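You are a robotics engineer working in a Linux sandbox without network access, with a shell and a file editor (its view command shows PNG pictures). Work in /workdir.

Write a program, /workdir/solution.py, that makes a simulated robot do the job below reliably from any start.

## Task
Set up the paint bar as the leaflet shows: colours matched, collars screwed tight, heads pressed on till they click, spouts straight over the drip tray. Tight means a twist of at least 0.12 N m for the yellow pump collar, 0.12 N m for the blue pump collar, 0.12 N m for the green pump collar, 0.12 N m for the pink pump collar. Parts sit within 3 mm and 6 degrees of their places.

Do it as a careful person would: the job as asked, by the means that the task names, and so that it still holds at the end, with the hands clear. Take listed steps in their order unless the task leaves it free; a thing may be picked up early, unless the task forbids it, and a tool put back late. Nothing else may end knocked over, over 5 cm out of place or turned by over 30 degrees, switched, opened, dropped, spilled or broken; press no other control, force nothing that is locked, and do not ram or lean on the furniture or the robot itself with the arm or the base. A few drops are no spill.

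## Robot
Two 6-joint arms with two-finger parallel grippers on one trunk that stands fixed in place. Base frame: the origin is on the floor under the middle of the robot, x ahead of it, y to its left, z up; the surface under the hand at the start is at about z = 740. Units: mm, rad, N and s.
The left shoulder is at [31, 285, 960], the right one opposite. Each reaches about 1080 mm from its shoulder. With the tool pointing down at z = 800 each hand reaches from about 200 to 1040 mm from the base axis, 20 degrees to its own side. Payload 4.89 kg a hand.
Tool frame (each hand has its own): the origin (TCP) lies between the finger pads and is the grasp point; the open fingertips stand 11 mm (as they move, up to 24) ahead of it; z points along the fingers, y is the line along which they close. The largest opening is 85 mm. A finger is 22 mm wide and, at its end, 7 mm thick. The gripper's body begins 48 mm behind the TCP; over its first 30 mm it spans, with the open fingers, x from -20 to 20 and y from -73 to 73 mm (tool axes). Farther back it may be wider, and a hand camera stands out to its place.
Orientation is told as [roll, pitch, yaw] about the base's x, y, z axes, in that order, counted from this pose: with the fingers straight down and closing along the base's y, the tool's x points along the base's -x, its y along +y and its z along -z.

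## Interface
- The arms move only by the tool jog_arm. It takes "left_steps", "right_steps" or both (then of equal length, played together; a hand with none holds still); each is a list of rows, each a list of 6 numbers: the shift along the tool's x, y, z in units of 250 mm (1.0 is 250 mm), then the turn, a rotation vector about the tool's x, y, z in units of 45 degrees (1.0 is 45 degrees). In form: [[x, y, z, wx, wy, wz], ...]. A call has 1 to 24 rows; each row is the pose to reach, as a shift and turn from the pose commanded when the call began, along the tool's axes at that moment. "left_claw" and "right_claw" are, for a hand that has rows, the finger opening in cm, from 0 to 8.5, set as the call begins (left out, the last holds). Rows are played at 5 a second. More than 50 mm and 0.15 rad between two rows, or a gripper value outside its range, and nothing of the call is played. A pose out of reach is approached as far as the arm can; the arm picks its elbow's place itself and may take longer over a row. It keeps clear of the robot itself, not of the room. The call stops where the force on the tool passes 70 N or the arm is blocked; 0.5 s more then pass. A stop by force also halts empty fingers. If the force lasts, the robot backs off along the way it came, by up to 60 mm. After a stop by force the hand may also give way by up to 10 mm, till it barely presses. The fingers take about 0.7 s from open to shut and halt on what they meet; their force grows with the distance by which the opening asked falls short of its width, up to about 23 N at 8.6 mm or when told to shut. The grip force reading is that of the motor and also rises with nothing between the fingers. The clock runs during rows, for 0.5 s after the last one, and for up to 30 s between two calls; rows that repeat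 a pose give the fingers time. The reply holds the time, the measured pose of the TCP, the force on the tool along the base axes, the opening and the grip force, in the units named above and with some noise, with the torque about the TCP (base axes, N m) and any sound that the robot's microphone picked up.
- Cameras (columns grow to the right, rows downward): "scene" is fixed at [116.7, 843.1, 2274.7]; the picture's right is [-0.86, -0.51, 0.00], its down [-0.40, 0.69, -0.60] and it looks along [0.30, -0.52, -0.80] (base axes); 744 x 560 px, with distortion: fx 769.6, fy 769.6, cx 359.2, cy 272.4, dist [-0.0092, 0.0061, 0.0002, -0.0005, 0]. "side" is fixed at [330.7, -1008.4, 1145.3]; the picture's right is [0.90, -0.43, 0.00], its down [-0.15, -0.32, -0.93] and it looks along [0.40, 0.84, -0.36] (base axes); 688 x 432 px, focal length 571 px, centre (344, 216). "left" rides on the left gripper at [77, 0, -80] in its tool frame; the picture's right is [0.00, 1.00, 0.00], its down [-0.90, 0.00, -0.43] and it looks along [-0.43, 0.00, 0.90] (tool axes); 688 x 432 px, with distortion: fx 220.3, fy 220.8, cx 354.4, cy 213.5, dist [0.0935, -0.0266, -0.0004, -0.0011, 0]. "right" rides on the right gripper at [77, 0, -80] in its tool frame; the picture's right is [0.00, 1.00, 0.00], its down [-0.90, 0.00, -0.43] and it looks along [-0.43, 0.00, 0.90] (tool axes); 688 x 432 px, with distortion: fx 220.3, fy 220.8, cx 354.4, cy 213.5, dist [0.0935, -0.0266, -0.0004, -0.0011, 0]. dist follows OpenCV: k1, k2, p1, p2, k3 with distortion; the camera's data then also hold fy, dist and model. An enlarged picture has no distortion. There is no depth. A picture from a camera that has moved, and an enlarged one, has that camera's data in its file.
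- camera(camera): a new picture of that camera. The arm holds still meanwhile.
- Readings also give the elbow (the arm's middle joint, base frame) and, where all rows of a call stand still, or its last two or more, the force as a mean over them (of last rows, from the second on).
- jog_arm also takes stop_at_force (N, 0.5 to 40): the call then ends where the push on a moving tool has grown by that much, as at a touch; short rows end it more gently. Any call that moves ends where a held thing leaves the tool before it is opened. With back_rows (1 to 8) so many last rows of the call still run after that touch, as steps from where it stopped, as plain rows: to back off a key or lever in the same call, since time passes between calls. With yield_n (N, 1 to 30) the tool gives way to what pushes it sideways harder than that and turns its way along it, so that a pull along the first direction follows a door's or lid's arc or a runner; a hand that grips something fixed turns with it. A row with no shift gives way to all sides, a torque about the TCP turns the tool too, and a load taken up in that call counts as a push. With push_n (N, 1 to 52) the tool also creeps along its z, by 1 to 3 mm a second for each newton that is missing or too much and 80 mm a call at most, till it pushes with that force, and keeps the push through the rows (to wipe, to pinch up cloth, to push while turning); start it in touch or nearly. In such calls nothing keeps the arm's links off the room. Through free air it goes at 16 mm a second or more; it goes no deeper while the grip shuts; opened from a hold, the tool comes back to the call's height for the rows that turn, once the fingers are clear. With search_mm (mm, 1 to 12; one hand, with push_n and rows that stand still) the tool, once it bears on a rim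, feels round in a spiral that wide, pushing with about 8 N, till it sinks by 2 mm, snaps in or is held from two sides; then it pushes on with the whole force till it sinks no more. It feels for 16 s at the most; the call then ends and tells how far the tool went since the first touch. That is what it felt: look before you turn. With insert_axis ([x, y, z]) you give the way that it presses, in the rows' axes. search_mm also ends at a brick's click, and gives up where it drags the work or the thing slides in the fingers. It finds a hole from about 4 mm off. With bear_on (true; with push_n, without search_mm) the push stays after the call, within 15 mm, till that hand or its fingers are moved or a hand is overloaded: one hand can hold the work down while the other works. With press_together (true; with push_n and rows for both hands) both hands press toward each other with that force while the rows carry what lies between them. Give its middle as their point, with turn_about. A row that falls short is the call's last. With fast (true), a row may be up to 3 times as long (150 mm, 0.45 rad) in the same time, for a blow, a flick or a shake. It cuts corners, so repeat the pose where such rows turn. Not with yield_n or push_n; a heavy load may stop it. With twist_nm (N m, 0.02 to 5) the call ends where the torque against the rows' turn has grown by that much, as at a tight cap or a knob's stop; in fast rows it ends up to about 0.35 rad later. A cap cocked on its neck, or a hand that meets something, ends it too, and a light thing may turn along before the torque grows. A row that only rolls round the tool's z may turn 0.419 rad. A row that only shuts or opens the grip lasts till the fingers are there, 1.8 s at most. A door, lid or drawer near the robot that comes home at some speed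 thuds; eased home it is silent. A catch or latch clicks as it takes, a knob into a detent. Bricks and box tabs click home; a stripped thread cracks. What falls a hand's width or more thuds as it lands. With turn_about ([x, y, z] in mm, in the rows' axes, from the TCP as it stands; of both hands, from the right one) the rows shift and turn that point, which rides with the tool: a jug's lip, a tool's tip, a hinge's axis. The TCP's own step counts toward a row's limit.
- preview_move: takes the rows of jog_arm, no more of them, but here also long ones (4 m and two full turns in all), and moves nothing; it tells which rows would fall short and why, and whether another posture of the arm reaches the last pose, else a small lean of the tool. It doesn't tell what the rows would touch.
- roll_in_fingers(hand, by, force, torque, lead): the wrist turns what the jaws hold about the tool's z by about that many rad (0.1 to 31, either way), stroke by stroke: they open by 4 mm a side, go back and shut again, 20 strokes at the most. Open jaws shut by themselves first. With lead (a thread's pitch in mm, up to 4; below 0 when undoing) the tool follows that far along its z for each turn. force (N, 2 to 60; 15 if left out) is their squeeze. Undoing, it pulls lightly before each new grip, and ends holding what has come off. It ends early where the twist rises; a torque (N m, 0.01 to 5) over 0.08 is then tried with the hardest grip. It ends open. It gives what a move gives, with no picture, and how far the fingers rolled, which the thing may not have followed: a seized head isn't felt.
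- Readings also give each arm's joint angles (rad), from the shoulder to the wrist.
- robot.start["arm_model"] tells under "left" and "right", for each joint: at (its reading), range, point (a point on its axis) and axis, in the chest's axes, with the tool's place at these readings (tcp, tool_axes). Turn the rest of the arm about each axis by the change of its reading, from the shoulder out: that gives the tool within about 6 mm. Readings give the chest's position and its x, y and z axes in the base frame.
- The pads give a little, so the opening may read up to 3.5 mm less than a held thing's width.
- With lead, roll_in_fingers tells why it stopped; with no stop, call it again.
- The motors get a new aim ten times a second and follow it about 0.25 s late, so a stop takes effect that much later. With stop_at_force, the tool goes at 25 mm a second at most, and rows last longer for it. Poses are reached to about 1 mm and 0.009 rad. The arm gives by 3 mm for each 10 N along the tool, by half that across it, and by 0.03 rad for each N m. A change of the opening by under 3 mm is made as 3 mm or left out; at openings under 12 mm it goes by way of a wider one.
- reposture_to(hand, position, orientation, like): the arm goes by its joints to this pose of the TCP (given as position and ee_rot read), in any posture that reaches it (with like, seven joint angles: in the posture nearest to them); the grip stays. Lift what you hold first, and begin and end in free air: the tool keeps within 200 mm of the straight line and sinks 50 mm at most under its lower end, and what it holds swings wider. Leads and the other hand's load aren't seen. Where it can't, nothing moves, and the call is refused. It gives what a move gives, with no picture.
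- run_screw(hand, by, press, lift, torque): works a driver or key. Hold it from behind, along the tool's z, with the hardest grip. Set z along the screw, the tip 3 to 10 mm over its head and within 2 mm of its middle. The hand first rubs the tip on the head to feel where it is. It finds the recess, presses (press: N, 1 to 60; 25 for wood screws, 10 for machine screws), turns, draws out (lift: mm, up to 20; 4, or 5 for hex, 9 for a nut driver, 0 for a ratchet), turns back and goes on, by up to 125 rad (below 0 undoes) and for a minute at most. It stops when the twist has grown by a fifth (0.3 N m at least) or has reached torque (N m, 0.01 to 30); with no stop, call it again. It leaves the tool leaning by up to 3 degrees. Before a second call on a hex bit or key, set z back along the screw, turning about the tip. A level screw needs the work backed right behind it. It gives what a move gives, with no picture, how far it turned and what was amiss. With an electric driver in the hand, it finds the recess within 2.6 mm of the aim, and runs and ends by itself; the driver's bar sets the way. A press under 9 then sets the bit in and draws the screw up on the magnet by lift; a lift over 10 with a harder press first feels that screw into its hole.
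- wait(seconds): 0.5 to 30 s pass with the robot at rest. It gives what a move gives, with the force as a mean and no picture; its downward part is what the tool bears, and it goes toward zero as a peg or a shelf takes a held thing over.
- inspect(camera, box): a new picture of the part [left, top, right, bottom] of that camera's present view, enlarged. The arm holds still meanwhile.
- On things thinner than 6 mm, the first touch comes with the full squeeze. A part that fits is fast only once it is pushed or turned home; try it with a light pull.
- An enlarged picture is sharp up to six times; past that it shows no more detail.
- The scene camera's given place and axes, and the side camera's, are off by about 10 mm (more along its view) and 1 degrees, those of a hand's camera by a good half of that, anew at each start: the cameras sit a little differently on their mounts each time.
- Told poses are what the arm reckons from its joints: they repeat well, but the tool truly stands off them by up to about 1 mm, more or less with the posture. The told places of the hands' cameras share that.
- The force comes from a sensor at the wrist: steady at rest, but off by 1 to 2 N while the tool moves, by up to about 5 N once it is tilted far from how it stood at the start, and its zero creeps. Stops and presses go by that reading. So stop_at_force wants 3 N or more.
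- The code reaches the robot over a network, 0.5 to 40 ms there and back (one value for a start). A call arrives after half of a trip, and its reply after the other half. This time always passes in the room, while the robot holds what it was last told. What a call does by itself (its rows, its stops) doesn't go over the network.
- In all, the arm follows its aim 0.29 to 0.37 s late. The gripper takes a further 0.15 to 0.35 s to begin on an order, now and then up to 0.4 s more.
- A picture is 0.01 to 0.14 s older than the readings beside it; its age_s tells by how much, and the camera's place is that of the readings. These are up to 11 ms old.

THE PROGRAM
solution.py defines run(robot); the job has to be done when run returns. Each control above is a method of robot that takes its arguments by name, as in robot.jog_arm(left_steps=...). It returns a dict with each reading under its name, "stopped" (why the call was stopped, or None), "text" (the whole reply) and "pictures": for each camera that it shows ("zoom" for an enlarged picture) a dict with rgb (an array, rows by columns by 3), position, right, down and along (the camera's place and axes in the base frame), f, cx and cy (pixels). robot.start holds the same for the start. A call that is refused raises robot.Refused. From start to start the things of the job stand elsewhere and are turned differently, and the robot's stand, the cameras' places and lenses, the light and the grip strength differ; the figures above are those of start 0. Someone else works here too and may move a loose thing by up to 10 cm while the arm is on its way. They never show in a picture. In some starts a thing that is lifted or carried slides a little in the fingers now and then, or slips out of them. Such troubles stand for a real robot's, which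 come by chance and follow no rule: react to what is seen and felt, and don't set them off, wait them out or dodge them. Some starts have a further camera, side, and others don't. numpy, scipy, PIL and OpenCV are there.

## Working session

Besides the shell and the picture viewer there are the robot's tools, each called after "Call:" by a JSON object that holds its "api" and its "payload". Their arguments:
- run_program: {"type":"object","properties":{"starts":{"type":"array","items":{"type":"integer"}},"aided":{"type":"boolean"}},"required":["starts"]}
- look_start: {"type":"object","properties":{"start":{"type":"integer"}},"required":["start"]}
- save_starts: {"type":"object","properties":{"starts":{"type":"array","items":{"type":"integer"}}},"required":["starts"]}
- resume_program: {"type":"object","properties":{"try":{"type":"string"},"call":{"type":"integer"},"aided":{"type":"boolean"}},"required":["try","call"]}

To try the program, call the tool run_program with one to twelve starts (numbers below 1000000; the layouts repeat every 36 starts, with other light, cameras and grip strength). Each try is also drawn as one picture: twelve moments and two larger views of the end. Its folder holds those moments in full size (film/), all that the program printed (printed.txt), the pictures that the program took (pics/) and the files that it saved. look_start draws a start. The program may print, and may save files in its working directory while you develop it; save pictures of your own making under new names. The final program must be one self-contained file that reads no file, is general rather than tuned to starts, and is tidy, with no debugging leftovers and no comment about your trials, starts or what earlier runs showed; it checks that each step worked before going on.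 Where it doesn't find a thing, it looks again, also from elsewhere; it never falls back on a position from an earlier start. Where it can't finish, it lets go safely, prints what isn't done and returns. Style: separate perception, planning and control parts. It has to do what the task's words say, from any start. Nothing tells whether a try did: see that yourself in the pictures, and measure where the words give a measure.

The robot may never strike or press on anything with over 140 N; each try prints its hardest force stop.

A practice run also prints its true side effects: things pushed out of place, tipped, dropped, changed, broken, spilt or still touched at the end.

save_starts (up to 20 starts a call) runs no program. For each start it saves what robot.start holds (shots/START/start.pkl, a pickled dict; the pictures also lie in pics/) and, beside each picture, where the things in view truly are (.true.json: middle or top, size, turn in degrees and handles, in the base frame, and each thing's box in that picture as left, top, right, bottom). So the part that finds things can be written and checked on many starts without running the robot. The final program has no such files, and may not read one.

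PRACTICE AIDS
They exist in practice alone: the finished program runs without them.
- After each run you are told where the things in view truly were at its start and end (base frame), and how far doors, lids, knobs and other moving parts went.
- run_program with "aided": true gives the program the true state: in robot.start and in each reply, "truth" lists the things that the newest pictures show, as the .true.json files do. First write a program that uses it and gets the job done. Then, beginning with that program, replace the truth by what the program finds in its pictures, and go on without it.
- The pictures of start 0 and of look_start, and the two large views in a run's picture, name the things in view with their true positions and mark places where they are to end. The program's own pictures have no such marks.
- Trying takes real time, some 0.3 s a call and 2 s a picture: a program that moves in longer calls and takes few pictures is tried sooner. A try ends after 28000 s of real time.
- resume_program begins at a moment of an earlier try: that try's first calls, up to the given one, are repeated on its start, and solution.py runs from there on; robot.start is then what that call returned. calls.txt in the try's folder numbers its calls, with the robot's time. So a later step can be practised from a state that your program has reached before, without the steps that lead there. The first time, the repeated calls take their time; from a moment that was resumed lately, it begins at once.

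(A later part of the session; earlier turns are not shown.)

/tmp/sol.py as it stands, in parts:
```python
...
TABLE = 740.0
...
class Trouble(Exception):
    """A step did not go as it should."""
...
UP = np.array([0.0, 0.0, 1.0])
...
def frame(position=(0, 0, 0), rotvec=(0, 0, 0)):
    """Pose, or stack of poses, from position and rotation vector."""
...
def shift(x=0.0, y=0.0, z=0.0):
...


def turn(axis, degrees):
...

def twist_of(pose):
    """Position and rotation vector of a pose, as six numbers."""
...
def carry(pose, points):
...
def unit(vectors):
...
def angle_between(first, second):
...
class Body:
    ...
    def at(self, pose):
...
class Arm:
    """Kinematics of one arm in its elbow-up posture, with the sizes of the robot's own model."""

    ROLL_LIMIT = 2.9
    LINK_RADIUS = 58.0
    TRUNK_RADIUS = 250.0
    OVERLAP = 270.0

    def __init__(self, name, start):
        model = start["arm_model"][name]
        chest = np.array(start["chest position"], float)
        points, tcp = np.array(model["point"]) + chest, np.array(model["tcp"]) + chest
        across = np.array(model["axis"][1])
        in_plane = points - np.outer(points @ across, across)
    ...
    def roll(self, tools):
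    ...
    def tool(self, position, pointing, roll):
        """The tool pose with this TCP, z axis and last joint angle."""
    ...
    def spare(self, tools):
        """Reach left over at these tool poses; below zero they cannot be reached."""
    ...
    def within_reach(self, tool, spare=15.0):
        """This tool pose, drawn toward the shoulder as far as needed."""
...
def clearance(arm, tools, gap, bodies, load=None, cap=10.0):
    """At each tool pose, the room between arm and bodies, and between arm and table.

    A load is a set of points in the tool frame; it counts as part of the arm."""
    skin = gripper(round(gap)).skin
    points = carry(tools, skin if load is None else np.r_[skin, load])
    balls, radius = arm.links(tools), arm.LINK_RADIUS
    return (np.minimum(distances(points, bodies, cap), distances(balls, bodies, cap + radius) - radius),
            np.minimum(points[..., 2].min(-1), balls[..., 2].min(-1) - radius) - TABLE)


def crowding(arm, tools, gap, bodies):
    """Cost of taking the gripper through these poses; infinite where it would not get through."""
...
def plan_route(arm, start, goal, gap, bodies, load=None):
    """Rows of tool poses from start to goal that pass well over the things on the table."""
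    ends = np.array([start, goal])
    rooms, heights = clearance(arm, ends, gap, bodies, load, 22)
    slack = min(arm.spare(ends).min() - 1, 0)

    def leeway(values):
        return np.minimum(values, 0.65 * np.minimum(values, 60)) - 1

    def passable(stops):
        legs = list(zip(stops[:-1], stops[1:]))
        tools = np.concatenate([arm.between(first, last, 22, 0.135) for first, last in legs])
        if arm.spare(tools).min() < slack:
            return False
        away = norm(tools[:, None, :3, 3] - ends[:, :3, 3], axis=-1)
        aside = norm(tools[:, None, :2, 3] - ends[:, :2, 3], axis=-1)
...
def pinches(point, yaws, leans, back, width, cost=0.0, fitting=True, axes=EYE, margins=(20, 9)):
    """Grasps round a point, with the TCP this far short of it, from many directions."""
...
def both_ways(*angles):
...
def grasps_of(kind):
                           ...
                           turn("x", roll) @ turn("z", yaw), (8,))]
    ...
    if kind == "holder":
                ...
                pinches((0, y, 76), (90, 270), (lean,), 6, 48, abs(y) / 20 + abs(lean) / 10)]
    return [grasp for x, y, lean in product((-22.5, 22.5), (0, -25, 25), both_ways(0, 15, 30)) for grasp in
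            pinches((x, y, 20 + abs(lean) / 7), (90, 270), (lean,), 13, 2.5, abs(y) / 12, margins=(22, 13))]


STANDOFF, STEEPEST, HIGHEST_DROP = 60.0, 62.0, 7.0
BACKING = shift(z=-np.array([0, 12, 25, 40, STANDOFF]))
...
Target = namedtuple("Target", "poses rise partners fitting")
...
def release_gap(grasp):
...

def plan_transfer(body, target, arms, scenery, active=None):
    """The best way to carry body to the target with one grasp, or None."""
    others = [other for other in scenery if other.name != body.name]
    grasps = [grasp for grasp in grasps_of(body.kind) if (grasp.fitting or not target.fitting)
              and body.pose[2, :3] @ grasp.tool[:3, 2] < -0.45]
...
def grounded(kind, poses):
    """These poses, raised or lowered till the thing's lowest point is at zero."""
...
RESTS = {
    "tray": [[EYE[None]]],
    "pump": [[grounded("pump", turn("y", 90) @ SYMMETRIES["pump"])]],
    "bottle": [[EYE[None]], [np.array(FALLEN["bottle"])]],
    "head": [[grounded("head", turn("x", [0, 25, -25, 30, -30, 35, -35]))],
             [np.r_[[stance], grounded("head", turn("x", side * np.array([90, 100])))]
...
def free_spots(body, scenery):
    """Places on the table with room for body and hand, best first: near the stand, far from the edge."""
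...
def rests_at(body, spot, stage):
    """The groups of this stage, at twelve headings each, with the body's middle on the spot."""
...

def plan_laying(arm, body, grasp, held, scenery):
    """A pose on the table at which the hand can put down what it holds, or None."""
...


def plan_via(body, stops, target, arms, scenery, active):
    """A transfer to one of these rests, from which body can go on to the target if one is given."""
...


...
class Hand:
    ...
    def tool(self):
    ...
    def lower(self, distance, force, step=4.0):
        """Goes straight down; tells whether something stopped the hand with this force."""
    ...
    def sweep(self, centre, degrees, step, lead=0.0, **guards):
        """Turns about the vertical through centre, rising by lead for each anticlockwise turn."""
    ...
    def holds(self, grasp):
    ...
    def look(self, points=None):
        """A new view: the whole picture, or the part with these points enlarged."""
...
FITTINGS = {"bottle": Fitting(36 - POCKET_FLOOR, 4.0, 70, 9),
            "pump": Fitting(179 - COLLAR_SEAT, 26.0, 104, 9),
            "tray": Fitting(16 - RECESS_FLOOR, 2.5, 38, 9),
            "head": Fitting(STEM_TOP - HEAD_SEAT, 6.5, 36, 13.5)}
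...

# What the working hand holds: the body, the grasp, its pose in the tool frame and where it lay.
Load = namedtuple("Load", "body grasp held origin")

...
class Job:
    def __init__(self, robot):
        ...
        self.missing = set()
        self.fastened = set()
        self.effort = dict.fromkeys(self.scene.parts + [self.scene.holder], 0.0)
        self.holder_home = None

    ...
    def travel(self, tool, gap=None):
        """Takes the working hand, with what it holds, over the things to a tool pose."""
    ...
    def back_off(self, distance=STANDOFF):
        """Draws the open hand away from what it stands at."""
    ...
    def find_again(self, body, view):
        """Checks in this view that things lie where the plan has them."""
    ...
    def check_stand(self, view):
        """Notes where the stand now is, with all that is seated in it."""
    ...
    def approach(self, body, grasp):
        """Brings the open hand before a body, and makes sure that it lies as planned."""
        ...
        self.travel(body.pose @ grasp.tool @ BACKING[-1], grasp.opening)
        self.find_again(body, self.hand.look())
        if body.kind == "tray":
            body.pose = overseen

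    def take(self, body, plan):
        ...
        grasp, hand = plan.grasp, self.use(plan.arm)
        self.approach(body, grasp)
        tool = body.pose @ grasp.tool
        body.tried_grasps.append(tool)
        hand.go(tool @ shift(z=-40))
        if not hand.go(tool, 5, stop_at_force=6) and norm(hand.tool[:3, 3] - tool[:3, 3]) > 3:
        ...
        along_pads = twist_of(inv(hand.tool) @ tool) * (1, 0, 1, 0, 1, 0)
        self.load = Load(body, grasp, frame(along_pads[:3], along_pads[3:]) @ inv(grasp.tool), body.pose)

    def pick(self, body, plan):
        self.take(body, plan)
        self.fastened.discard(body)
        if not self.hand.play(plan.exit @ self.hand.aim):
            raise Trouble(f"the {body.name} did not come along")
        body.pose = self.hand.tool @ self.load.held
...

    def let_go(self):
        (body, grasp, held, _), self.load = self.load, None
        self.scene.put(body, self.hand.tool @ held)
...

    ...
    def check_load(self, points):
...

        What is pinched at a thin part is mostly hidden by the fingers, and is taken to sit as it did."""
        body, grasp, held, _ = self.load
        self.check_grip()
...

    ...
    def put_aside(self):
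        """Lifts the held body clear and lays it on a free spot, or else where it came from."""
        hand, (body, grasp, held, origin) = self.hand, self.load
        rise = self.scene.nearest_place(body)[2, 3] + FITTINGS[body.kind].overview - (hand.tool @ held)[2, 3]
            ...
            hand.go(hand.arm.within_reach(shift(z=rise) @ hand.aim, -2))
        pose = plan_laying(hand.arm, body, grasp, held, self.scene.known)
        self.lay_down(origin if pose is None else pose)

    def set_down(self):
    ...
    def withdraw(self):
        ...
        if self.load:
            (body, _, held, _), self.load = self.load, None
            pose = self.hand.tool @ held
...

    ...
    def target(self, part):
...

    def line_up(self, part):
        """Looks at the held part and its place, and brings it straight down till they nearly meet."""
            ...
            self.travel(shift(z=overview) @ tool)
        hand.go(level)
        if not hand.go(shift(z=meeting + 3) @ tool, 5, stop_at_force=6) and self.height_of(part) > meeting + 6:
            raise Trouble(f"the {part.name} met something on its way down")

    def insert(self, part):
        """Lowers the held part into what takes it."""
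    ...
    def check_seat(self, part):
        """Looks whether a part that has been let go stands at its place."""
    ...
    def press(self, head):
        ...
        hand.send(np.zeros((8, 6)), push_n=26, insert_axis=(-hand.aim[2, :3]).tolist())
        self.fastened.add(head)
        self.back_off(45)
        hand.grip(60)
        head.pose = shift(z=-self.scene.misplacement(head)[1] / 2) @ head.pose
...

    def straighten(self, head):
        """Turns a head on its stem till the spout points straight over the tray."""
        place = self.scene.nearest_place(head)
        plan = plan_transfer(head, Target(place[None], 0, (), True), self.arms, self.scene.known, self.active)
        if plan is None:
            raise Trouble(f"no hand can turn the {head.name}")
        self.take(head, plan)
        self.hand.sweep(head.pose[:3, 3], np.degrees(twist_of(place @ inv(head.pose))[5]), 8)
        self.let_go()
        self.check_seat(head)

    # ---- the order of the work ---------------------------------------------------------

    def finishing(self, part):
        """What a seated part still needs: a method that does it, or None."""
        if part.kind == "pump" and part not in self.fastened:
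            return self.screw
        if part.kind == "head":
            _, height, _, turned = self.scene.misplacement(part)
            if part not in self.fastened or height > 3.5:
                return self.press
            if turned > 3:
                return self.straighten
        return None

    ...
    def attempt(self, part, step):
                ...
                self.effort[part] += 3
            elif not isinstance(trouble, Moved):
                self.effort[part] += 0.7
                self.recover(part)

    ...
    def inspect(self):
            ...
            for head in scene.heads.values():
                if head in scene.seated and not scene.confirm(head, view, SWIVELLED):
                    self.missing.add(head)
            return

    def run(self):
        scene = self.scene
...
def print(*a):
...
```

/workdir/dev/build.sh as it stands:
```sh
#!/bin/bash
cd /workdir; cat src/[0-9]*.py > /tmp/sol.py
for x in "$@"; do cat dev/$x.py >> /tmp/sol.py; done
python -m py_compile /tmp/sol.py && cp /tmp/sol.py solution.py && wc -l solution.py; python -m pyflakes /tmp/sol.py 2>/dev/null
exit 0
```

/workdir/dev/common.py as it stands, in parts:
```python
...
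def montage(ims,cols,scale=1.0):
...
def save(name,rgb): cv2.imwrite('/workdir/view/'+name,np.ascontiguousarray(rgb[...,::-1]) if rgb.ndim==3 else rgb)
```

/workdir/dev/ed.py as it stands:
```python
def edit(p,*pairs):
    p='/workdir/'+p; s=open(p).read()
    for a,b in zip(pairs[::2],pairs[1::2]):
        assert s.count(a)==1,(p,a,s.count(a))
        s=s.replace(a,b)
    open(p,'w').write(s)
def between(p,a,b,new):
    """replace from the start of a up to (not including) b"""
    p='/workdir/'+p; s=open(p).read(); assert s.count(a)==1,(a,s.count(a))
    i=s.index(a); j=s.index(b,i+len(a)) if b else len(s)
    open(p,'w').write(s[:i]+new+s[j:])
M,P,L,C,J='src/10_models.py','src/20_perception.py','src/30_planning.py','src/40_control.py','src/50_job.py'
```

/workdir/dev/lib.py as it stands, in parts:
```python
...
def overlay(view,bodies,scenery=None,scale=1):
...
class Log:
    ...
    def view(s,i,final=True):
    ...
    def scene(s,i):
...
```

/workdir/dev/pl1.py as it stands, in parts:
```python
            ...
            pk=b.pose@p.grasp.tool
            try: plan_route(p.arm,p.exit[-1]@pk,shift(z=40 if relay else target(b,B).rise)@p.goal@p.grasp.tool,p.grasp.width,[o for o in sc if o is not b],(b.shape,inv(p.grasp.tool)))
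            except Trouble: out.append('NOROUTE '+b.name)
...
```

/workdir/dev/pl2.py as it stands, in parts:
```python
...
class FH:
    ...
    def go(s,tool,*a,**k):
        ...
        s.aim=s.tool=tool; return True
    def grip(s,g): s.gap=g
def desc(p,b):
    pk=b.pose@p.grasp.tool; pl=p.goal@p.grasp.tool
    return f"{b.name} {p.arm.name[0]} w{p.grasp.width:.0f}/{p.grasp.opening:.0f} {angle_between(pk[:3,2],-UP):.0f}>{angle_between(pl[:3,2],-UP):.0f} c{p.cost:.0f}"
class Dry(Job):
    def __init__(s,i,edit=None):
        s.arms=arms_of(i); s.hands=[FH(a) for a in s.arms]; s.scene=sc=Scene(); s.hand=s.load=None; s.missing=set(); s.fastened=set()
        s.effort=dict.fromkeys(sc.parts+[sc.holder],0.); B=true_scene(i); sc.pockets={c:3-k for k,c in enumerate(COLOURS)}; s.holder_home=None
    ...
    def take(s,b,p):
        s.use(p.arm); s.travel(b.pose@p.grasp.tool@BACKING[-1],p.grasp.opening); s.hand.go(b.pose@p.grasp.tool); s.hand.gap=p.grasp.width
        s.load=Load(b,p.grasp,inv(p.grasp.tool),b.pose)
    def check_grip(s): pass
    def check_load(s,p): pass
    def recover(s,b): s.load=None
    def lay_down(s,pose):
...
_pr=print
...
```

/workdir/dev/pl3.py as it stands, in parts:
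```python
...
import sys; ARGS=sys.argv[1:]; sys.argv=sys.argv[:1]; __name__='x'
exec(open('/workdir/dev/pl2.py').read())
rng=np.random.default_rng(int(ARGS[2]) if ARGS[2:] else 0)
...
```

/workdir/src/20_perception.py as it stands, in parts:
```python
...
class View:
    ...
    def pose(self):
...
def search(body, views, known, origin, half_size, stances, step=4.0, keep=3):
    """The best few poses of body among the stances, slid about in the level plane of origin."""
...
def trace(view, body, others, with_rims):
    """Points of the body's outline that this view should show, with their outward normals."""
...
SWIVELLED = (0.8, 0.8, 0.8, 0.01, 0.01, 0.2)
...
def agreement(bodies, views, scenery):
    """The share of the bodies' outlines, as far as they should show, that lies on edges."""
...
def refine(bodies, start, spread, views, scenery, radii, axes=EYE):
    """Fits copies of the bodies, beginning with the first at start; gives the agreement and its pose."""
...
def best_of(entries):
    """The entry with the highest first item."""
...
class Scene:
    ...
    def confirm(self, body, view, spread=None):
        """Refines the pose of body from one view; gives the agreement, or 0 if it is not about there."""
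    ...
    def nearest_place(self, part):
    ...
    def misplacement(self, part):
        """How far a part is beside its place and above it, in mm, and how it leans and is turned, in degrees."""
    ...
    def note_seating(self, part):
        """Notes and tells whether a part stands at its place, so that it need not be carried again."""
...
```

```bash
cd /workdir && cat > dev/t6.py <<'EOF'
exec(open('/workdir/dev/lib.py').read())
runs=sorted(os.path.basename(os.path.dirname(p)) for p in glob.glob('/workdir/runs/*/log.pkl') if int(os.path.basename(os.path.dirname(p))[:3])>=int(sys.argv[1]))
ims=[]
for run in runs:
    L=pickle.load(open(f'/workdir/runs/{run}/log.pkl','rb'))
    if not any(l['load'] and l['load'][0]=='tray' for l in L): continue
    G=Log(run)
    for i,l in enumerate(G.L):
        if not l['load'] or 'tray' not in l['load'][0]: continue
        name,held=l['load']
        v=G.view(i); sc=G.scene(i); b=sc.by[name]; t=[t for t in l['truth'] if 'tray' in t['name']][0]
        P0=v.tool@held; c=np.array([0,0,10.])
        res=[]
        for z,a in product((0,4,8),(0,-4,4)):
            pads=UP*18
            slip=frame(pads+(0,0,z))@turn('y',a)@frame(-pads)
            q,P=refine([b],v.tool@slip@held,(0.5,0.3,3,0.01,0.04,0.004),[v],sc.known,(3,2,1.2,0.7),v.tool); res.append((q,P,z,a))
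        q0=agreement([b.at(P0)],[v],sc.known)
        q,P1,z,a=best_of(res)
        print(run,l['n'],'kin',(carry(P0,c)[0]-t['centre']).round(1),'q0 %.2f'%q0,'fit',(carry(P1,c)[0]-t['centre']).round(1),'q %.2f'%q,'(%.2f)'%res[0][0],z,a,'rot',np.degrees(twist_of(inv(P0)@P1)[3:]).round(1),'tilt',t['tilt'],'z%.1f'%v.zoom)
        if '018_start25' in run or len(ims)<2: ims.append(overlay(v,[b.at(P1)],sc.known))
save('x.png',montage(ims[:9],3,0.75))
EOF
python dev/t6.py 13
```

```text
013_start25 330 kin [ 0.9 -0.2  0.7] q0 0.47 fit [  0.7  -0.4 -11.8] q 0.76 (0.72) 8 0 rot [-0.9  0.1 -0. ] tilt 0 z1.1
013_start31 443 kin [ 0.7 -1.   0.6] q0 0.27 fit [ 0.4 -0.  -2.3] q 0.46 (0.41) 4 -4 rot [-0.8  0.3  0.1] tilt 0 z1.1
013_start4 348 kin [ 0.7 -0.1 -0.5] q0 0.83 fit [ 0.5  0.7 -0.8] q 0.85 (0.83) 4 4 rot [-1.1  0.2  0.1] tilt 1 z1.0
014_start14 341 kin [ 0.5 -1.   0.2] q0 0.63 fit [-0.1 -0.   1.2] q 0.78 (0.78) 0 4 rot [-0.4  0.5 -0.1] tilt 0 z1.1
014_start20 309 kin [1.  0.4 0.7] q0 0.34 fit [ 0.3  0.7 -9.7] q 0.71 (0.34) 8 0 rot [-2.1 -0.7 -0.1] tilt 1 z1.1
014_start31 376 kin [ 1.1 -0.4  0.2] q0 0.61 fit [0.6 0.6 0. ] q 0.77 (0.76) 4 4 rot [ 1.  -0.6 -0.1] tilt 0 z1.0
017_start2 303 kin [ 0.9 -1.   0.1] q0 0.37 fit [ 0.  -1.9  1.5] q 0.85 (0.81) 0 4 rot [ 0.5  0.8 -0.1] tilt 1 z1.1
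017_start21 348 kin [ 0.8 -1.5 -0.4] q0 0.07 fit [ 1.1 -1.6 -6. ] q 0.72 (0.53) 8 0 rot [-0.3 -0.2  0. ] tilt 0 z1.1
017_start22 307 kin [ 1.3  1.  -0.4] q0 0.43 fit [ 0.5  1.1 -0.4] q 0.66 (0.66) 0 0 rot [ 0.5  0.7 -0.3] tilt 1 z1.0
017_start22 313 kin [ 1.7  1.4 -0.3] q0 0.00 fit [ 1.1  1.7 -0.9] q 0.61 (0.61) 0 0 rot [ 1.7  0.7 -0.4] tilt 1 z1.0
017_start22 320 kin [ 1.   1.5 -0.6] q0 0.46 fit [ 0.4  1.7 -0.7] q 0.61 (0.61) 0 0 rot [ 0.7  0.6 -0.4] tilt 1 z1.0
017_start24 318 kin [ 0.7  0.2 -0.3] q0 0.67 fit [ 0.3 -1.5  0.7] q 0.82 (0.81) 0 -4 rot [-0.3 -0.1  0.3] tilt 0 z1.1
017_start5 377 kin [ 0.7  0.4 -0.6] q0 0.38 fit [ 0.1  1.3 -0.4] q 0.78 (0.77) 0 -4 rot [-0.3  0.7  0.1] tilt 1 z1.1
017_start8 354 kin [1.6 0.4 0.1] q0 0.02 fit [ 1.4  0.3 -2.2] q 0.38 (0.38) 0 0 rot [ 0.5 -0.2  0.1] tilt 0 z1.1
018_start16 349 kin [ 1.4 -0.2  0.3] q0 0.03 fit [ 1.4 -0.1 -4.4] q 0.46 (0.42) 8 0 rot [-0.3  0.  -0. ] tilt 1 z1.1
018_start25 357 kin [1.6 1.2 7.2] q0 0.25 fit [ 1.4  1.2 -2. ] q 0.59 (0.07) 4 0 rot [ 0.3  0.3 -0.1] tilt 2 z1.1
018_start25 362 kin [ 1.2 -1.9  8.5] q0 0.03 fit [ 2.  -1.7 -2.8] q 0.47 (0.05) 8 -4 rot [-1.   0.1  0. ] tilt 4 z1.1
018_start25 380 kin [ 2.  -1.8  8.5] q0 0.36 fit [ 1.5 -1.8  0.5] q 0.81 (0.79) 4 0 rot [-0.2 -0.4  0.1] tilt 3 z1.1
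018_start25 386 kin [ 1.6 -1.9  6.7] q0 0.33 fit [ 1.1 -2.2  1.5] q 0.81 (0.81) 0 0 rot [ 1.2 -0.4  0.1] tilt 0 z1.1
018_start25 392 kin [ 1.4 -2.   6.3] q0 0.36 fit [ 1.  -2.4  1.8] q 0.81 (0.81) 0 0 rot [ 1.9 -0.4  0.1] tilt 1 z1.1
018_start25 401 kin [ 2.1 -0.4  6.1] q0 0.34 fit [ 1.9 -0.6  2.2] q 0.81 (0.81) 0 0 rot [-0.7 -0.2  0.1] tilt 1 z1.1
018_start25 420 kin [ 1.2  0.2 -0. ] q0 0.78 fit [ 0.9 -0.8  1.5] q 0.82 (0.81) 0 -4 rot [ 0.1 -0.3  0. ] tilt 0 z1.1
018_start27 339 kin [ 2.1 -0.5  0.4] q0 0.44 fit [  2.2  -0.8 -13.3] q 0.79 (0.48) 8 0 rot [-1.1 -0.2  0.1] tilt 1 z1.0
018_start29 354 kin [0.1 0.2 0.1] q0 0.02 fit [-0.5  1.  -0.8] q 0.51 (0.40) 0 -4 rot [-1.5  0.6  0.4] tilt 1 z1.1
018_start29 360 kin [ 0.2  0.2 -0.1] q0 0.29 fit [-0.4  1.2 -0.9] q 0.50 (0.39) 0 -4 rot [-0.2  0.6  0.5] tilt 1 z1.1
018_start33 402 kin [ 1.5 -0.6  0.2] q0 0.00 fit [ 0.9  0.6 -1. ] q 0.53 (0.53) 0 4 rot [-0.8 -0.6 -0.4] tilt 0 z1.0
018_start4 371 kin [ 0.5 -1.2  0.7] q0 0.03 fit [ -0.1  -0.5 -12. ] q 0.68 (0.48) 8 -4 rot [-1.8  0.5 -0.1] tilt 1 z1.0
```

```bash
cd /workdir && python - <<'EOF'
import glob,re
for f in sorted(glob.glob('runs/01[2-8]*/trace.txt')):
    out=[]
    for l in open(f):
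        if re.search(r'screw \w+ pump',l): out.append('|')
        m=re.search(r'stroke (-?\d+) twist ([\d.]+) z ([\d.]+)',l)
        if m: out.append(f"{m[2][1:]}@{float(m[3])-843:.0f}")
    print(f[5:16],' '.join(out))
EOF
```

```text
012_start0/ | .01@4 .01@2 .10@0 .21@0 | .02@4 .03@1 .09@0 .19@0 | .01@9 .04@5 .01@1 .10@0 .20@0 | .03@4 .03@2 .11@-0 .20@-0
012_start17 | .02@5 .03@1 .11@0 .18@1 | .03@4 .03@0 .10@0 .19@0 | .03@4 .03@1 .10@-0 .21@-0 | .01@6 .02@2 .10@-0 .20@-0
012_start3/ | .02@5 .03@2 .10@0 .18@0 | .02@4 .04@0 .10@-0 .20@0 | .03@4 .03@1 .10@-0 .19@-0 | .02@5 .02@2 .07@-0 .21@-0
013_start25 | .03@8 .02@4 .02@-0 .08@-0 .19@-0 | .01@4 .05@0 .12@-0 .21@-0 | .01@4 .05@0 .10@-0 .20@-0 | .03@4 .04@1 .12@-0 .19@0
013_start31 | .06@6 .08@4 .06@4 .02@2 .09@1 .06@0 .11@0 .02@0 .18@0 .05@0 .09@0 .14@0 .10@0 .20@1 | .07@6 .06@3 .10@1 .04@1 .07@0 .04@-0 .11@-0 .20@-0 | .00@5 .04@3 .01@2 .03@-0 .02@-0 .09@-0 .20@-0 | .02@4 .03@2 .11@-0 .20@-0
013_start4/ | .04@4 .03@1 .10@-0 .20@-0 | .02@3 .02@-0 .12@-0 .19@-0 | .01@5 .04@2 .11@-0 .20@-0 | .02@5 .03@1 .11@-1 .20@-1
014_start14 | .01@5 .03@1 .10@0 .15@0 | .00@6 .01@3 .03@-0 .10@-0 .19@-0 | .03@5 .03@1 .10@-0 .19@-0 | .00@4 .04@0 .09@-0 .20@-0
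014_start20 | .00@3 .03@1 .12@1 .20@1 | .01@8 .03@4 .01@0 .09@0 .21@0 | .01@8 .05@6 .04@3 .11@0 .20@-0 | .02@5 .03@2 .06@0 .11@0 .17@1
014_start31 | .07@7 .03@6 .08@5 .04@4 .08@2 .08@2 .07@0 .09@0 .06@0 .05@0 .08@0 .19@0 | .04@5 .04@3 .07@2 .04@0 .06@-0 .11@-0 .19@-0 | .00@6 .01@4 .03@2 .02@-0 .01@-0 .09@-0 .18@-0 | .02@8 .03@5 .04@2 .11@-0 .19@-0
015_start16 
015_start3/ 
015_start30 
016_start15 
016_start3/ 
016_start30 
017_start2/ | .00@5 .02@2 .09@-0 .22@0 | .03@4 .02@1 .07@-0 .20@0 | .05@4 .01@2 .08@-0 .20@-0 | .03@4 .03@2 .10@-0 .20@-0
017_start21 | .03@7 .02@3 .03@1 .09@0 .21@1 | .00@6 .04@2 .03@1 .11@1 .21@1 | .01@5 .04@1 .11@1 .20@1 | .03@5 .03@2 .09@0 .19@0
017_start22 | .02@4 .02@1 .12@0 .22@0 | .02@5 .02@2 .08@-0 .18@0 | .03@4 .03@1 .10@-0 .18@0 | .00@4 .02@1 .11@0 .19@0
017_start24 | .01@4 .03@1 .10@-0 .18@-0 | .03@3 .01@-0 .14@-0 .20@0 | .04@5 .04@1 .09@-0 .18@-0 | .04@5 .02@2 .12@-1 .19@-0
017_start5/ | .01@5 .02@3 .08@0 .21@-0 | .04@4 .03@1 .12@-1 .19@-1 | .00@10 .03@7 .10@4 .21@4 | .03@3 .02@-1 .10@-1 .02@-1 .09@-1 .15@-1 .14@-1 .20@-1
017_start8/ | .02@4 .02@2 .10@0 .19@0 | .03@4 .03@2 .10@-0 .20@0 | .02@7 .03@4 .03@0 .09@-0 .20@-0 | .02@4 .03@1 .10@-0 .19@0
018_start16 | .02@5 .03@2 .10@0 .20@0 | .03@7 .02@4 .04@1 .11@0 .20@0 | .01@8 .05@4 .04@1 .10@-0 .20@0 | .03@5 .04@2 .11@-0 .20@0
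018_start25 | .02@5 .03@2 .09@0 .19@0 | .03@4 .03@1 .04@-0 .10@-0 .20@0 | .02@7 .04@3 .11@1 .18@0 | .01@4 .05@-0 .12@-0 .15@-0 .10@-0 .19@-0
018_start27 | .01@8 .02@4 .04@2 .09@0 .19@0 | .02@5 .02@2 .10@0 .19@0 | .02@5 .03@2 .11@0 .20@1 | .04@3 .03@0 .09@0 .19@0
018_start29 | .03@3 .05@0 .08@0 .19@0 | .02@6 .02@2 .10@0 .18@1 | .04@4 .01@1 .11@0 .20@0 | .01@4 .03@1 .03@-0 .10@-0 .20@0
018_start33 | .06@6 .07@4 .01@2 .09@1 .04@0 .04@0 .05@0 .11@0 .20@1 | .01@4 .00@3 .06@0 .00@-0 .00@-0 .09@-0 .21@-0 | .02@5 .03@2 .11@-0 .20@-0 | .00@5 .05@3 .11@1 .00@-0 .09@-0 .03@-0 .05@-0 .13@-0 .02@-0 .12@-0 .18@-0
018_start4/ | .02@5 .04@2 .11@0 .20@0 | .03@4 .03@1 .10@-0 .20@-0 | .03@3 .03@-0 .10@-0 .03@-0 .10@-0 .20@0 | .01@5 .05@2 .08@-0 .17@-0
```

```bash
cd /workdir && cp -r src /tmp/src_ctx_prev && python - <<'EOF'
exec(open('dev/ed.py').read())
edit(L,
'    LINK_RADIUS = 58.0\n','    LINK_RADIUS = 66.0\n',
'balls[..., 2].min(-1) - radius) - TABLE)','balls[..., 2].min(-1) - radius - 12) - TABLE)',
'''    slack = min(arm.spare(ends).min() - 1, 0)
''','''    slack = min(arm.spare(ends).min() - 1, 0)
    if min(arm.spare(goal), rooms[1], heights[1]) < -4:
        raise Trouble(f"the {arm.name} hand cannot stand where it is wanted")
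''',
'for x, y, lean in product((-22.5, 22.5)','for x, y, lean in product((-21.5, 21.5)',
'''STANDOFF, STEEPEST,''','''SPOUT_PINCHES = pinches((38, 0, 14.3), (0, 180), both_ways(0, 15, 30, 45), 18, 7, margins=(36, 20))
STANDOFF, STEEPEST,''',
'''def plan_transfer(body, target, arms, scenery, active=None):''','''def plan_transfer(body, target, arms, scenery, active=None, grasps=None):''',
'''[grasp for grasp in grasps_of(body.kind) if (grasp.fitting''','''[grasp for grasp in grasps or grasps_of(body.kind) if (grasp.fitting''',
)
between(L,'def plan_laying(','def plan_via(','''def eased(tools, lean):
    """These tool poses, turned about a level axis till they lean by no more than this."""
    excess = np.radians(np.maximum(angle_between(tools[:, :3, 2], -UP) - lean, 0))
    hinges = unit(np.cross(tools[:, :3, 2], -UP))
    return frame(tools[:, :3, 3], hinges * excess[:, None]) @ frame(-tools[:, :3, 3]) @ tools


def plan_laying(arm, body, grasp, held, scenery):
    """A pose on the table at which the hand can put down what it holds, as near to a rest as it can."""
    others = [other for other in scenery if other.name != body.name]
    for lean, spot in product((70, 55, 40, 20), free_spots(body, scenery)):
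        rests = np.concatenate([rests_at(body, spot, stage).reshape(-1, 4, 4) for stage in RESTS[body.kind]])
        poses = shift(z=TABLE) @ grounded(body.kind, eased(rests @ inv(held), lean) @ held)
        tools = poses @ inv(held)
        costs = (angle_between(rests[:, :3, :3] @ inv(held)[:3, 2], -UP) + 3 * np.abs(arm.roll(tools))
                 + 2 * angle_between(poses[:, :3, 2], UP))
        for k in [k for k in np.argsort(costs) if arm.spare(tools[k]) > 0][:40]:
            way = np.r_[shift(z=[3, 50]) @ tools[k], shift(z=3) @ tools[k] @ BACKING]
            if crowding(arm, way, release_gap(grasp), others) < 3:
                return poses[k]
    raise Trouble(f"there is no place to put the {body.name} down")


''')
edit(J,
'''# What the working hand holds: the body, the grasp, its pose in the tool frame and where it lay.
Load = namedtuple("Load", "body grasp held origin")''','''# What the working hand holds: the body, the grasp, and the body's pose in the tool frame.
Load = namedtuple("Load", "body grasp held")''',
'''        self.fastened = set()
''','''        self.fastened = set()
        self.straightened = set()
''',
'''        self.find_again(body, self.hand.look())
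        if body.kind == "tray":
''','''        if body in self.scene.seated:
            self.check_stand(self.hand.look())
        else:
            self.find_again(body, self.hand.look())
        if body.kind == "tray":
''',
'''        self.approach(body, grasp)
        tool = body.pose @ grasp.tool
        body.tried_grasps.append(tool)
''','''        body.tried_grasps.append(body.pose @ grasp.tool)
        self.approach(body, grasp)
        tool = body.pose @ grasp.tool
''',
'''@ inv(grasp.tool), body.pose)''','''@ inv(grasp.tool))''',
'''        self.fastened.discard(body)
''','''        self.fastened.discard(body)
        self.straightened.discard(body)
''',
'''(body, grasp, held, _), self.load = self.load, None''','''(body, grasp, held), self.load = self.load, None''',
'''body, grasp, held, _ = self.load''','''body, grasp, held = self.load''',
'''(body, _, held, _), self.load''','''(body, _, held), self.load''',
'''lays it on a free spot, or else where it came from."""
        hand, (body, grasp, held, origin) =''','''lays it on a free spot."""
        hand, (body, grasp, held) =''',
'''        pose = plan_laying(hand.arm, body, grasp, held, self.scene.known)
        self.lay_down(origin if pose is None else pose)
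''','''        self.lay_down(plan_laying(hand.arm, body, grasp, held, self.scene.known))
''',
'''    def line_up(self, part):''','''    def gauge(self, tray):
        """Rests the held tray on the stand's front lip, which levels it and tells how low it hangs."""
        scene, hand, held = self.scene, self.hand, self.load.held
        on_lip = frame(UP * FITTINGS["tray"].meeting - 10 * scene.stand.pose[:3, 0]) @ scene.nearest_place(tray)
        hand.go(shift(z=18) @ on_lip @ inv(held))
        if not hand.lower(26, 4.5, 2.5):
            raise Trouble("the tray is not felt on the stand")
        sag = (hand.tool @ held - on_lip)[2, 3]
        self.load = self.load._replace(held=inv(hand.tool) @ shift(z=-sag) @ hand.tool @ held)
        hand.go(shift(z=8) @ scene.nearest_place(tray) @ shift(z=FITTINGS["tray"].meeting) @ inv(self.load.held))

    def line_up(self, part):''',
'''        hand.go(level)
''','''        hand.go(level)
        if part.kind == "tray":
            self.gauge(part)
            tool = scene.nearest_place(part) @ inv(self.load.held)
''',
'''        self.fastened.add(head)
        self.back_off(45)''','''        self.fastened.add(head)
        self.straightened.discard(head)
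        self.back_off(45)''',
'''            _, height, _, turned = self.scene.misplacement(part)
            if part not in self.fastened or height > 3.5:
                return self.press
            if turned > 3:
''','''            if part not in self.fastened or self.scene.misplacement(part)[1] > 3.5:
                return self.press
            if part not in self.straightened:
''',
'''            elif not isinstance(trouble, Moved):
''','''            elif isinstance(trouble, Moved):
                part.tried_grasps.clear()
            else:
''',
'''                if head in scene.seated and not scene.confirm(head, view, SWIVELLED):
                    self.missing.add(head)
''','''                if head in scene.seated and not scene.confirm(head, view, SWIVELLED):
                    self.missing.add(head)
                elif head in scene.seated and scene.misplacement(head)[3] > 5:
                    self.straightened.discard(head)
''')
between(J,'    def straighten(','    # ---- the order','''    def straighten(self, head):
        """Pinches a head's spout, which lines it up with the pads, and turns it straight over the tray."""
        scene, place = self.scene, self.scene.nearest_place(head)
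        head.pose = place @ frame(rotvec=UP * twist_of(inv(place) @ head.pose)[5])
        plan = plan_transfer(head, Target(place[None], 0, (), True), self.arms, scene.known, self.active,
                             SPOUT_PINCHES)
        if plan is None:
            raise Trouble(f"no hand can turn the {head.name}")
        self.take(head, plan)
        askew = twist_of(scene.nearest_place(head) @ inv(self.hand.tool @ self.load.held))[5]
        if not self.hand.sweep(head.pose[:3, 3], np.degrees(askew), 6, twist_nm=0.3):
            raise Trouble(f"the {head.name} does not turn")
        self.let_go()
        self.straightened.add(head)
        self.check_seat(head)

''')
s=open('dev/pl2.py').read()
s=s.replace("inv(p.grasp.tool),b.pose)","inv(p.grasp.tool))").replace("s.fastened=set()","s.fastened=set(); s.straightened=set()")
s=s.replace("    def grip(s,g): s.gap=g\n","    def grip(s,g): s.gap=g\n    def sweep(s,*a,**k): return True\n")
s=s.replace("    def check_grip(s): pass\n","    def check_grip(s): pass\n    def check_seat(s,b): pass\n")
s=s.replace("        s.load=Load(","        if p.grasp.opening in (43,27) and p.cost>8: OUT.append('spout '+desc(p,b))\n        s.load=Load(")
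open('dev/pl2.py','w').write(s)
EOF
dev/build.sh hook; (python dev/pl2.py $(seq 0 2 35) > /tmp/a.txt & python dev/pl2.py $(seq 1 2 35) > /tmp/b.txt; wait); sort -n /tmp/a.txt /tmp/b.txt | cut -c1-330
```

```text
2209 solution.py
0 9s relay yellow pump r w33/50 2>0 c0; relay blue pump r w33/50 17>15 c2
1 14s relay yellow pump r w33/50 2>0 c2; relay blue pump r w6/20 2>0 c5; relay pink pump r w6/20 0>0 c4
2 8s relay pink pump r w33/50 2>0 c0; relay yellow pump r w9/23 15>0 c3
3 6s yellow pump r w33/50 35>55 c13; relay pink pump r w33/50 0>0 c0
4 14s relay green head l w24/42 45>45 c5 t0; relay green pump r w33/50 13>15 c1; relay blue pump r w6/20 0>0 c5; relay yellow pump r w20/32 15>0 c8; pink head r w24/42 15>15 c13
5 57s relay pink pump r w33/50 2>0 c0; relay blue pump r w33/50 17>15 c0; relay pink head r w71/82 12>12 c6 t0; relay green pump r w33/50 15>0 c3
6 19s relay pink pump r w33/50 2>0 c2; relay blue pump r w33/50 15>0 c1; relay yellow pump r w33/50 17>15 c2; relay green pump r w20/32 15>0 c4
7 12s relay blue pump r w33/50 2>0 c0; relay green pump r w6/20 15>0 c4
8 51s relay yellow head r w24/42 30>30 c5 t0; relay yellow pump r w9/23 15>0 c5; relay green pump r w6/20 2>0 c5; relay pink pump r w20/32 0>0 c6
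9 17s yellow pump r w33/41 43>45 c11; relay blue pump l w33/50 2>0 c0; relay pink pump l w6/20 0>0 c4
10 18s relay yellow pump r w33/41 17>15 c3; relay blue pump l w33/50 2>0 c4; relay pink pump r w6/20 15>0 c6
11 20s pink pump r w33/41 43>45 c16; relay blue pump r w33/50 2>0 c0; relay yellow pump r w33/50 2>0 c0; relay green pump r w6/20 15>0 c4
12 13s relay blue pump r w33/50 32>30 c3; relay yellow pump l w6/20 2>0 c4
13 20s relay green pump r w33/50 2>0 c2; relay yellow pump r w6/20 2>0 c4; relay blue pump r w20/32 2>0 c4
14 106s relay blue pump l w20/32 30>0 c6; relay pink pump r w20/32 15>0 c9; slide holder r w48/68 0>0 c0[ 0.    0.   -0.79]; relay green pump r w6/20 47>15 c10; slide holder r w48/68 0>0 c0[0.   0.   0.79]
15 9s relay green pump r w33/50 2>0 c0; relay blue pump r w33/50 13>15 c1
16 11s pink pump r w33/41 33>55 c15; relay yellow pump r w6/20 3>0 c4; relay green pump r w6/20 20>15 c4
17 5s relay pink pump r w33/50 2>0 c0
18 24s relay pink pump l w33/50 15>15 c0; relay green pump r w33/50 2>0 c2; relay yellow pump r w33/50 17>15 c0; relay blue pump r w20/32 15>0 c7
19 11s relay green pump r w6/20 15>0 c6; relay blue pump r w20/32 30>0 c5; relay yellow head r w24/42 0>0 c3 t0
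20 8s relay blue pump l w6/20 13>15 c6; relay blue head r w71/82 0>0 c7 t0; relay green head r w71/82 32>32 c10 t0
21 10s relay pink pump r w33/50 0>0 c3; relay green pump r w9/23 15>0 c4; yellow head r w24/33 15>15 c12; relay green head r w71/82 22>22 c7 t0
22 18s relay yellow pump r w33/50 17>15 c2; relay pink pump r w33/50 13>15 c3; relay blue pump r w6/20 23>15 c7
23 17s relay yellow pump l w33/50 17>15 c0; relay pink pump r w33/50 2>0 c2; relay green pump r w9/23 15>0 c3
24 14s relay green pump r w33/50 2>0 c2; relay pink pump r w33/50 17>15 c1; relay yellow pump r w33/50 15>0 c4
25 9s yellow pump r w33/41 33>55 c14; relay pink pump l w33/50 0>0 c0; relay blue pump r w6/20 20>15 c7
26 10s pink pump r w33/50 33>55 c13; relay yellow pump r w33/50 0>0 c0; relay blue pump r w6/20 2>0 c4
27 13s relay blue pump r w33/50 2>0 c0; relay pink pump r w6/20 0>0 c7
28 16s green pump r w33/41 43>45 c11; yellow pump r w33/41 33>55 c12; relay pink pump r w9/23 0>0 c3; relay blue pump r w9/23 2>0 c3
29 24s relay blue pump r w33/50 13>15 c2; relay pink bottle l w24/42 52>52 c11; relay pink pump r w33/50 2>0 c0; relay yellow pump r w20/32 15>0 c4
30 11s relay pink pump r w33/50 2>0 c0; relay blue pump r w6/20 2>0 c4
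31 10s stroke green 175/10; stroke yellow 175/10; stroke blue 135/20; relay pink pump r w33/50 17>15 c0; slide holder r w48/68 0>0 c0[-70.   0.   0.]; slide holder r w48/68 0>0 c0[70.  0.  0.]
32 22s relay pink pump l w33/50 15>15 c0; relay green pump r w33/50 2>0 c2; relay blue pump r w33/50 2>0 c0; relay yellow pump r w20/32 2>0 c6
33 17s relay blue pump l w6/20 32>30 c8; relay blue bottle l w46/66 48>48 c9; stroke green 175/10; stroke blue 135/20; relay yellow pump r w6/20 2>0 c4; stroke yellow 175/10; relay pink pump r w6/20 23>15 c6
34 10s relay blue pump r w33/50 2>0 c0; relay yellow pump r w33/50 13>15 c0
35 5s relay yellow pump r w33/50 2>0 c0
```

```bash
cd /workdir && python - <<'EOF'
exec(open('dev/ed.py').read())
edit(J,'''        askew = twist_of(scene.nearest_place(head) @ inv(self.hand.tool @ self.load.held))[5]
        if not self.hand.sweep(head.pose[:3, 3], np.degrees(askew), 6, twist_nm=0.3):
''','''        askew = np.degrees(twist_of(scene.nearest_place(head) @ inv(self.hand.tool @ self.load.held))[5])
        if abs(askew) > 0.7 and not self.hand.sweep(head.pose[:3, 3], askew, 6, twist_nm=0.3):
''')
EOF
cat > dev/pl4.py <<'EOF'
# laying down after slips
__name__='x'; exec(open('/workdir/dev/pl2.py').read())
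rng=np.random.default_rng(1)
class D2(Dry):
    def seat(s,b,p):
        s.pick(b,p); s.travel(shift(z=s.target(b).rise)@p.goal@p.grasp.tool); aim=s.hand.aim; load=s.load
        for a in (-45,-24,0,24,45) if b.kind!='tray' else (0,5):
            pads=load.held[:3,3]*(1,0,1) if b.kind in('pump','head') else UP*12
            held=frame(pads)@turn('y',a)@frame(-pads)@load.held; t0=time.time()
            try:
                pose=plan_laying(s.hand.arm,b,p.grasp,held,s.scene.known); tool=pose@inv(held)
                s.load=Load(b,p.grasp,held); s.hand.aim=s.hand.tool=aim
                s.travel(s.hand.arm.within_reach(shift(z=50)@tool,0))
                R.setdefault(b.kind,[]).append((angle_between(tool[:3,2],-UP),pose[2,3]-TABLE,angle_between(pose[:3,2],UP),time.time()-t0))
                if b.kind=='pump' and pose[2,3]>TABLE+45: OUT.append(f'high {a} {pose[2,3]-TABLE:.0f}')
            except Trouble as t: OUT.append(f'{b.name} {a} {t}')
        s.load=load; s.hand.aim=s.hand.tool=aim
        s.hand.go(p.goal@p.grasp.tool); s.let_go(); s.scene.note_seating(b)
        if b.kind=='head': s.fastened.add(b)
    def relay(s,b,p,l=()): Job.relay(s,b,p,l)
R={}
for i in map(int,sys.argv[1:]):
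    OUT=[]; j=D2(i); j.run(); _pr(i,'; '.join(OUT),flush=True)
for k,v in R.items(): _pr(k,np.percentile(v,[10,50,90,100],axis=0).T.round(1).tolist())
EOF
(python dev/pl4.py 0 4 31 > /tmp/a.txt & python dev/pl4.py 3 9 29 33 > /tmp/b.txt; wait); cat /tmp/a.txt /tmp/b.txt | cut -c1-400
```

```text
0 high -24 46; high 0 74; high 24 80; high -24 59; high 0 67; high 24 79; high -45 59; high -24 64; high 0 78; high -45 59; high -24 64; high 0 78
3 high -24 59; high 0 67; high 24 79; high -24 46; high 0 74; high 24 80; high -45 59; high -24 64; high 0 78; high 24 79; high -24 59; high 0 67; high 24 79
9 high -24 80; high 0 62; high 24 55; high 45 48; high -24 80; high 0 52; high 24 53; high -45 58; high -24 64; high 0 78; high -45 58; high -24 64; high 0 78
29 high -24 79; high 0 78; high 24 64; high 0 74; high 24 80; high -24 59; high 24 79; high -24 59; high 24 79
33 high -24 59; high 0 67; high 24 79; stroke green 175/10; high -24 59; high 0 67; high 24 79; stroke blue 135/20; high -45 59; high -24 64; high 0 78; high 24 79; stroke yellow 175/10; high -24 46; high 0 74; high 24 80
bottle [[0.0, 24.0, 45.3, 70.0], [-0.0, -0.0, -0.0, 23.0], [0.0, 0.0, 0.0, 90.0], [0.0, 0.0, 0.0, 0.1]]
pump [[10.0, 70.0, 70.0, 70.0], [16.5, 58.3, 79.1, 80.0], [10.8, 45.2, 90.0, 90.0], [0.1, 0.1, 0.3, 0.4]]
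tray [[0.0, 2.5, 5.0, 5.0], [0.0, 0.0, 0.0, 0.0], [0.0, 0.0, 0.0, 0.0], [0.0, 0.0, 0.0, 0.1]]
head [[0.0, 20.0, 40.0, 55.0], [0.0, 0.0, 20.3, 23.4], [0.0, 0.0, 25.0, 66.1], [0.0, 0.1, 0.6, 0.7]]Traceback (most recent call last):
  File "/workdir/dev/pl4.py", line 23, in <module>
    OUT=[]; j=D2(i); j.run(); _pr(i,'; '.join(OUT),flush=True)
                     ~~~~~^^
  File "/workdir/src/50_job.py", line 582, in run
    self.bring_forward()
    ~~~~~~~~~~~~~~~~~~^^
  File "/workdir/src/50_job.py", line 564, in bring_forward
    self.attempt(part, partial(self.relay, part, now))
    ~~~~~~~~~~~~^^^^^^^^^^^^^^^^^^^^^^^^^^^^^^^^^^^^^^
  File "/workdir/src/50_job.py", line 534, in attempt
    step()
    ~~~~^^
  File "/workdir/dev/pl4.py", line 20, in relay
    def relay(s,b,p,l=()): Job.relay(s,b,p,l)
                           ~~~~~~~~~^^^^^^^^^
  File "/workdir/src/50_job.py", line 231, in relay
    self.lay_down(plan.goal)
    ~~~~~~~~~~~~~^^^^^^^^^^^
  File "<string>", line 39, in lay_down
IndexError: list index out of range
```

```bash
cd /workdir && python - <<'EOF'
exec(open('dev/ed.py').read())
between(L,'def eased(','def plan_via(','''def plan_laying(arm, body, grasp, held, scenery):
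    """A pose on the table at which the hand can put down what it holds.

    Where the tool would have to lean too far for a rest, the body is let go at a slant."""
    others = [other for other in scenery if other.name != body.name]
    for spot in free_spots(body, scenery):
        rests = np.concatenate([rests_at(body, spot, stage).reshape(-1, 4, 4) for stage in RESTS[body.kind]])
        pointing = (rests @ inv(held))[:, :3, 2]
        leans = angle_between(pointing, -UP)
        slants = np.maximum(leans - np.array([[70], [60], [44], [20]]), 0)
        easing = frame(spot, unit(np.cross(pointing, -UP)) * np.radians(slants)[..., None]) @ frame(-spot)
        poses = shift(z=TABLE) @ grounded(body.kind, (easing @ rests).reshape(-1, 4, 4))
        tools = poses @ inv(held)
        costs = (leans + 2 * angle_between(rests[:, :3, 2], UP) + 5 * slants).ravel() + 3 * np.abs(arm.roll(tools))
        order = np.argsort(costs)
        for k in order[arm.spare(tools[order]) > 0][:150]:
            way = np.r_[shift(z=[3, 50]) @ tools[k], shift(z=3) @ tools[k] @ BACKING]
            if crowding(arm, way, release_gap(grasp), others) < 3:
                return poses[k]
    raise Trouble(f"there is no place to put the {body.name} down")


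''')
EOF
sed -i "s/def relay(s,b,p,l=()): Job.relay(s,b,p,l)/def relay(s,b,p,l=()): OUT.append(''); Job.relay(s,b,p,l)/; s/pose\[2,3\]>TABLE+45/pose[2,3]>TABLE+30/" dev/pl4.py
(python dev/pl4.py 0 4 31 > /tmp/a.txt & python dev/pl4.py 3 9 29 33 > /tmp/b.txt; wait); cat /tmp/a.txt /tmp/b.txt | sed 's/; ;/;/g' | cut -c1-400
```

```text
0 high -45 34; 
4  t0; high -45 34; high -45 34; ; green head 45 there is no place to put the green head down
31 high -45 34; stroke green 175/10; stroke yellow 175/10; high -45 38; stroke blue 135/20; slide holder r w48/68 0>0 c0[-70.   0.   0.]
bottle [[0.0, 24.0, 48.0, 70.0], [-0.0, -0.0, -0.0, 23.0], [0.0, 0.0, 0.0, 90.0], [0.0, 0.0, 0.0, 0.0]]
pump [[10.0, 42.5, 70.0, 70.0], [16.5, 16.5, 29.0, 37.5], [70.8, 90.0, 90.0, 90.0], [0.0, 0.0, 0.1, 0.2]]
tray [[0.0, 2.5, 5.0, 5.0], [0.0, 0.0, 0.0, 0.0], [0.0, 0.0, 0.0, 0.0], [0.0, 0.0, 0.0, 0.0]]
head [[4.8, 20.0, 44.0, 45.0], [0.0, 0.0, 7.2, 20.3], [0.0, 0.0, 25.0, 50.4], [0.0, 0.0, 0.3, 0.4]]
3 high -45 34; high -45 34; yellow head -45 there is no place to put the yellow head down
9 high 24 36; high 45 42; high 24 36; high 45 42; ; yellow head -45 there is no place to put the yellow head down
29 ; high 45 34; high -45 34; high -45 34
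33 ; high -45 34; stroke green 175/10; high -45 34; stroke blue 135/20; stroke yellow 175/10; 
bottle [[0.0, 24.0, 48.0, 70.0], [-0.0, -0.0, -0.0, 23.0], [0.0, 0.0, 0.0, 90.0], [0.0, 0.0, 0.0, 0.0]]
pump [[10.0, 44.5, 70.0, 70.0], [16.5, 16.5, 33.5, 42.3], [67.2, 90.0, 90.0, 90.0], [0.0, 0.0, 0.1, 0.2]]
tray [[0.0, 2.5, 5.0, 5.0], [0.0, 0.0, 0.0, 0.0], [0.0, 0.0, 0.0, 0.0], [0.0, 0.0, 0.0, 0.0]]
head [[0.0, 20.0, 39.0, 44.0], [0.0, 0.0, 10.7, 20.3], [0.0, 0.0, 25.0, 31.0], [0.0, 0.0, 0.3, 0.5]]
```

```bash
cd /workdir && python - <<'EOF'
exec(open('dev/ed.py').read())
between(L,'def plan_laying(','def plan_via(','''def plan_laying(arm, body, grasp, held, scenery):
    """A pose on the table at which the hand can put down what it holds.

    Where the hand has no room to bring it to a rest, the body is let go at a slant or just above."""
    others, gap = [other for other in scenery if other.name != body.name], release_gap(grasp)
    for spot in free_spots(body, scenery):
        rests = np.concatenate([rests_at(body, spot, stage).reshape(-1, 4, 4) for stage in RESTS[body.kind]])
        pointing = (rests @ inv(held))[:, :3, 2]
        leans = angle_between(pointing, -UP)
        slants = np.maximum(leans - np.array([[70], [60], [44], [20]]), 0)
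        easing = frame(spot, unit(np.cross(pointing, -UP)) * np.radians(slants)[..., None]) @ frame(-spot)
        tools = shift(z=TABLE) @ grounded(body.kind, (easing @ rests).reshape(-1, 4, 4)) @ inv(held)
        drops = np.maximum(1.5 - clearance(arm, tools, gap, [])[1], 0)
        tools = shift(z=drops) @ tools
        costs = (leans + 2 * angle_between(rests[:, :3, 2], UP) + 5 * slants).ravel()
        order = np.argsort(costs + 8 * drops + 3 * np.abs(arm.roll(tools)))
        for tool in tools[order][arm.spare(tools[order]) > 0][:150]:
            if crowding(arm, np.r_[shift(z=[0, 50]) @ tool, tool @ BACKING], gap, others) < 3:
                return tool @ held
    raise Trouble(f"there is no place to put the {body.name} down")


''')
EOF
(python dev/pl4.py 0 4 31 > /tmp/a.txt & python dev/pl4.py 3 9 29 33 > /tmp/b.txt; wait); cat /tmp/a.txt /tmp/b.txt | sed 's/; ;/;/g' | cut -c1-400
```

```text
0 high -45 34; 
4  t0; high -45 34; high -45 34; 
31 high -45 34; stroke green 175/10; stroke yellow 175/10; high -45 38; stroke blue 135/20; slide holder r w48/68 0>0 c0[-70.   0.   0.]
bottle [[0.0, 24.0, 48.0, 70.0], [-0.0, -0.0, -0.0, 23.0], [0.0, 0.0, 0.0, 90.0], [0.0, 0.0, 0.0, 0.1]]
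pump [[10.0, 42.5, 70.0, 70.0], [16.5, 16.5, 28.8, 37.5], [70.9, 90.0, 90.0, 90.0], [0.0, 0.0, 0.1, 0.1]]
tray [[0.0, 2.5, 5.0, 5.0], [0.0, 0.0, 0.0, 0.0], [0.0, 0.0, 0.0, 0.0], [0.0, 0.0, 0.0, 0.0]]
head [[5.4, 30.0, 45.0, 45.0], [0.0, 2.9, 6.9, 9.8], [0.0, 0.0, 16.0, 50.4], [0.0, 0.0, 0.0, 0.1]]
3 high -45 34; high -45 34
9 high 24 36; high 45 42; high 24 36; high 45 42; 
29 ; high 45 34; high -45 34; high -45 34
33 ; high -45 34; stroke green 175/10; high -45 34; stroke blue 135/20; stroke yellow 175/10; 
bottle [[0.0, 24.0, 48.0, 70.0], [-0.0, -0.0, -0.0, 23.0], [0.0, 0.0, 0.0, 90.0], [0.0, 0.0, 0.0, 0.1]]
pump [[10.0, 44.5, 70.0, 70.0], [16.5, 16.5, 33.5, 42.3], [67.2, 90.0, 90.0, 90.0], [0.0, 0.0, 0.1, 0.1]]
tray [[0.0, 2.5, 5.0, 5.0], [0.0, 0.0, 0.0, 0.0], [0.0, 0.0, 0.0, 0.0], [0.0, 0.0, 0.0, 0.1]]
head [[0.0, 24.0, 45.0, 45.0], [0.0, 2.9, 6.9, 6.9], [0.0, 0.0, 0.0, 31.0], [0.0, 0.0, 0.0, 0.1]]
```

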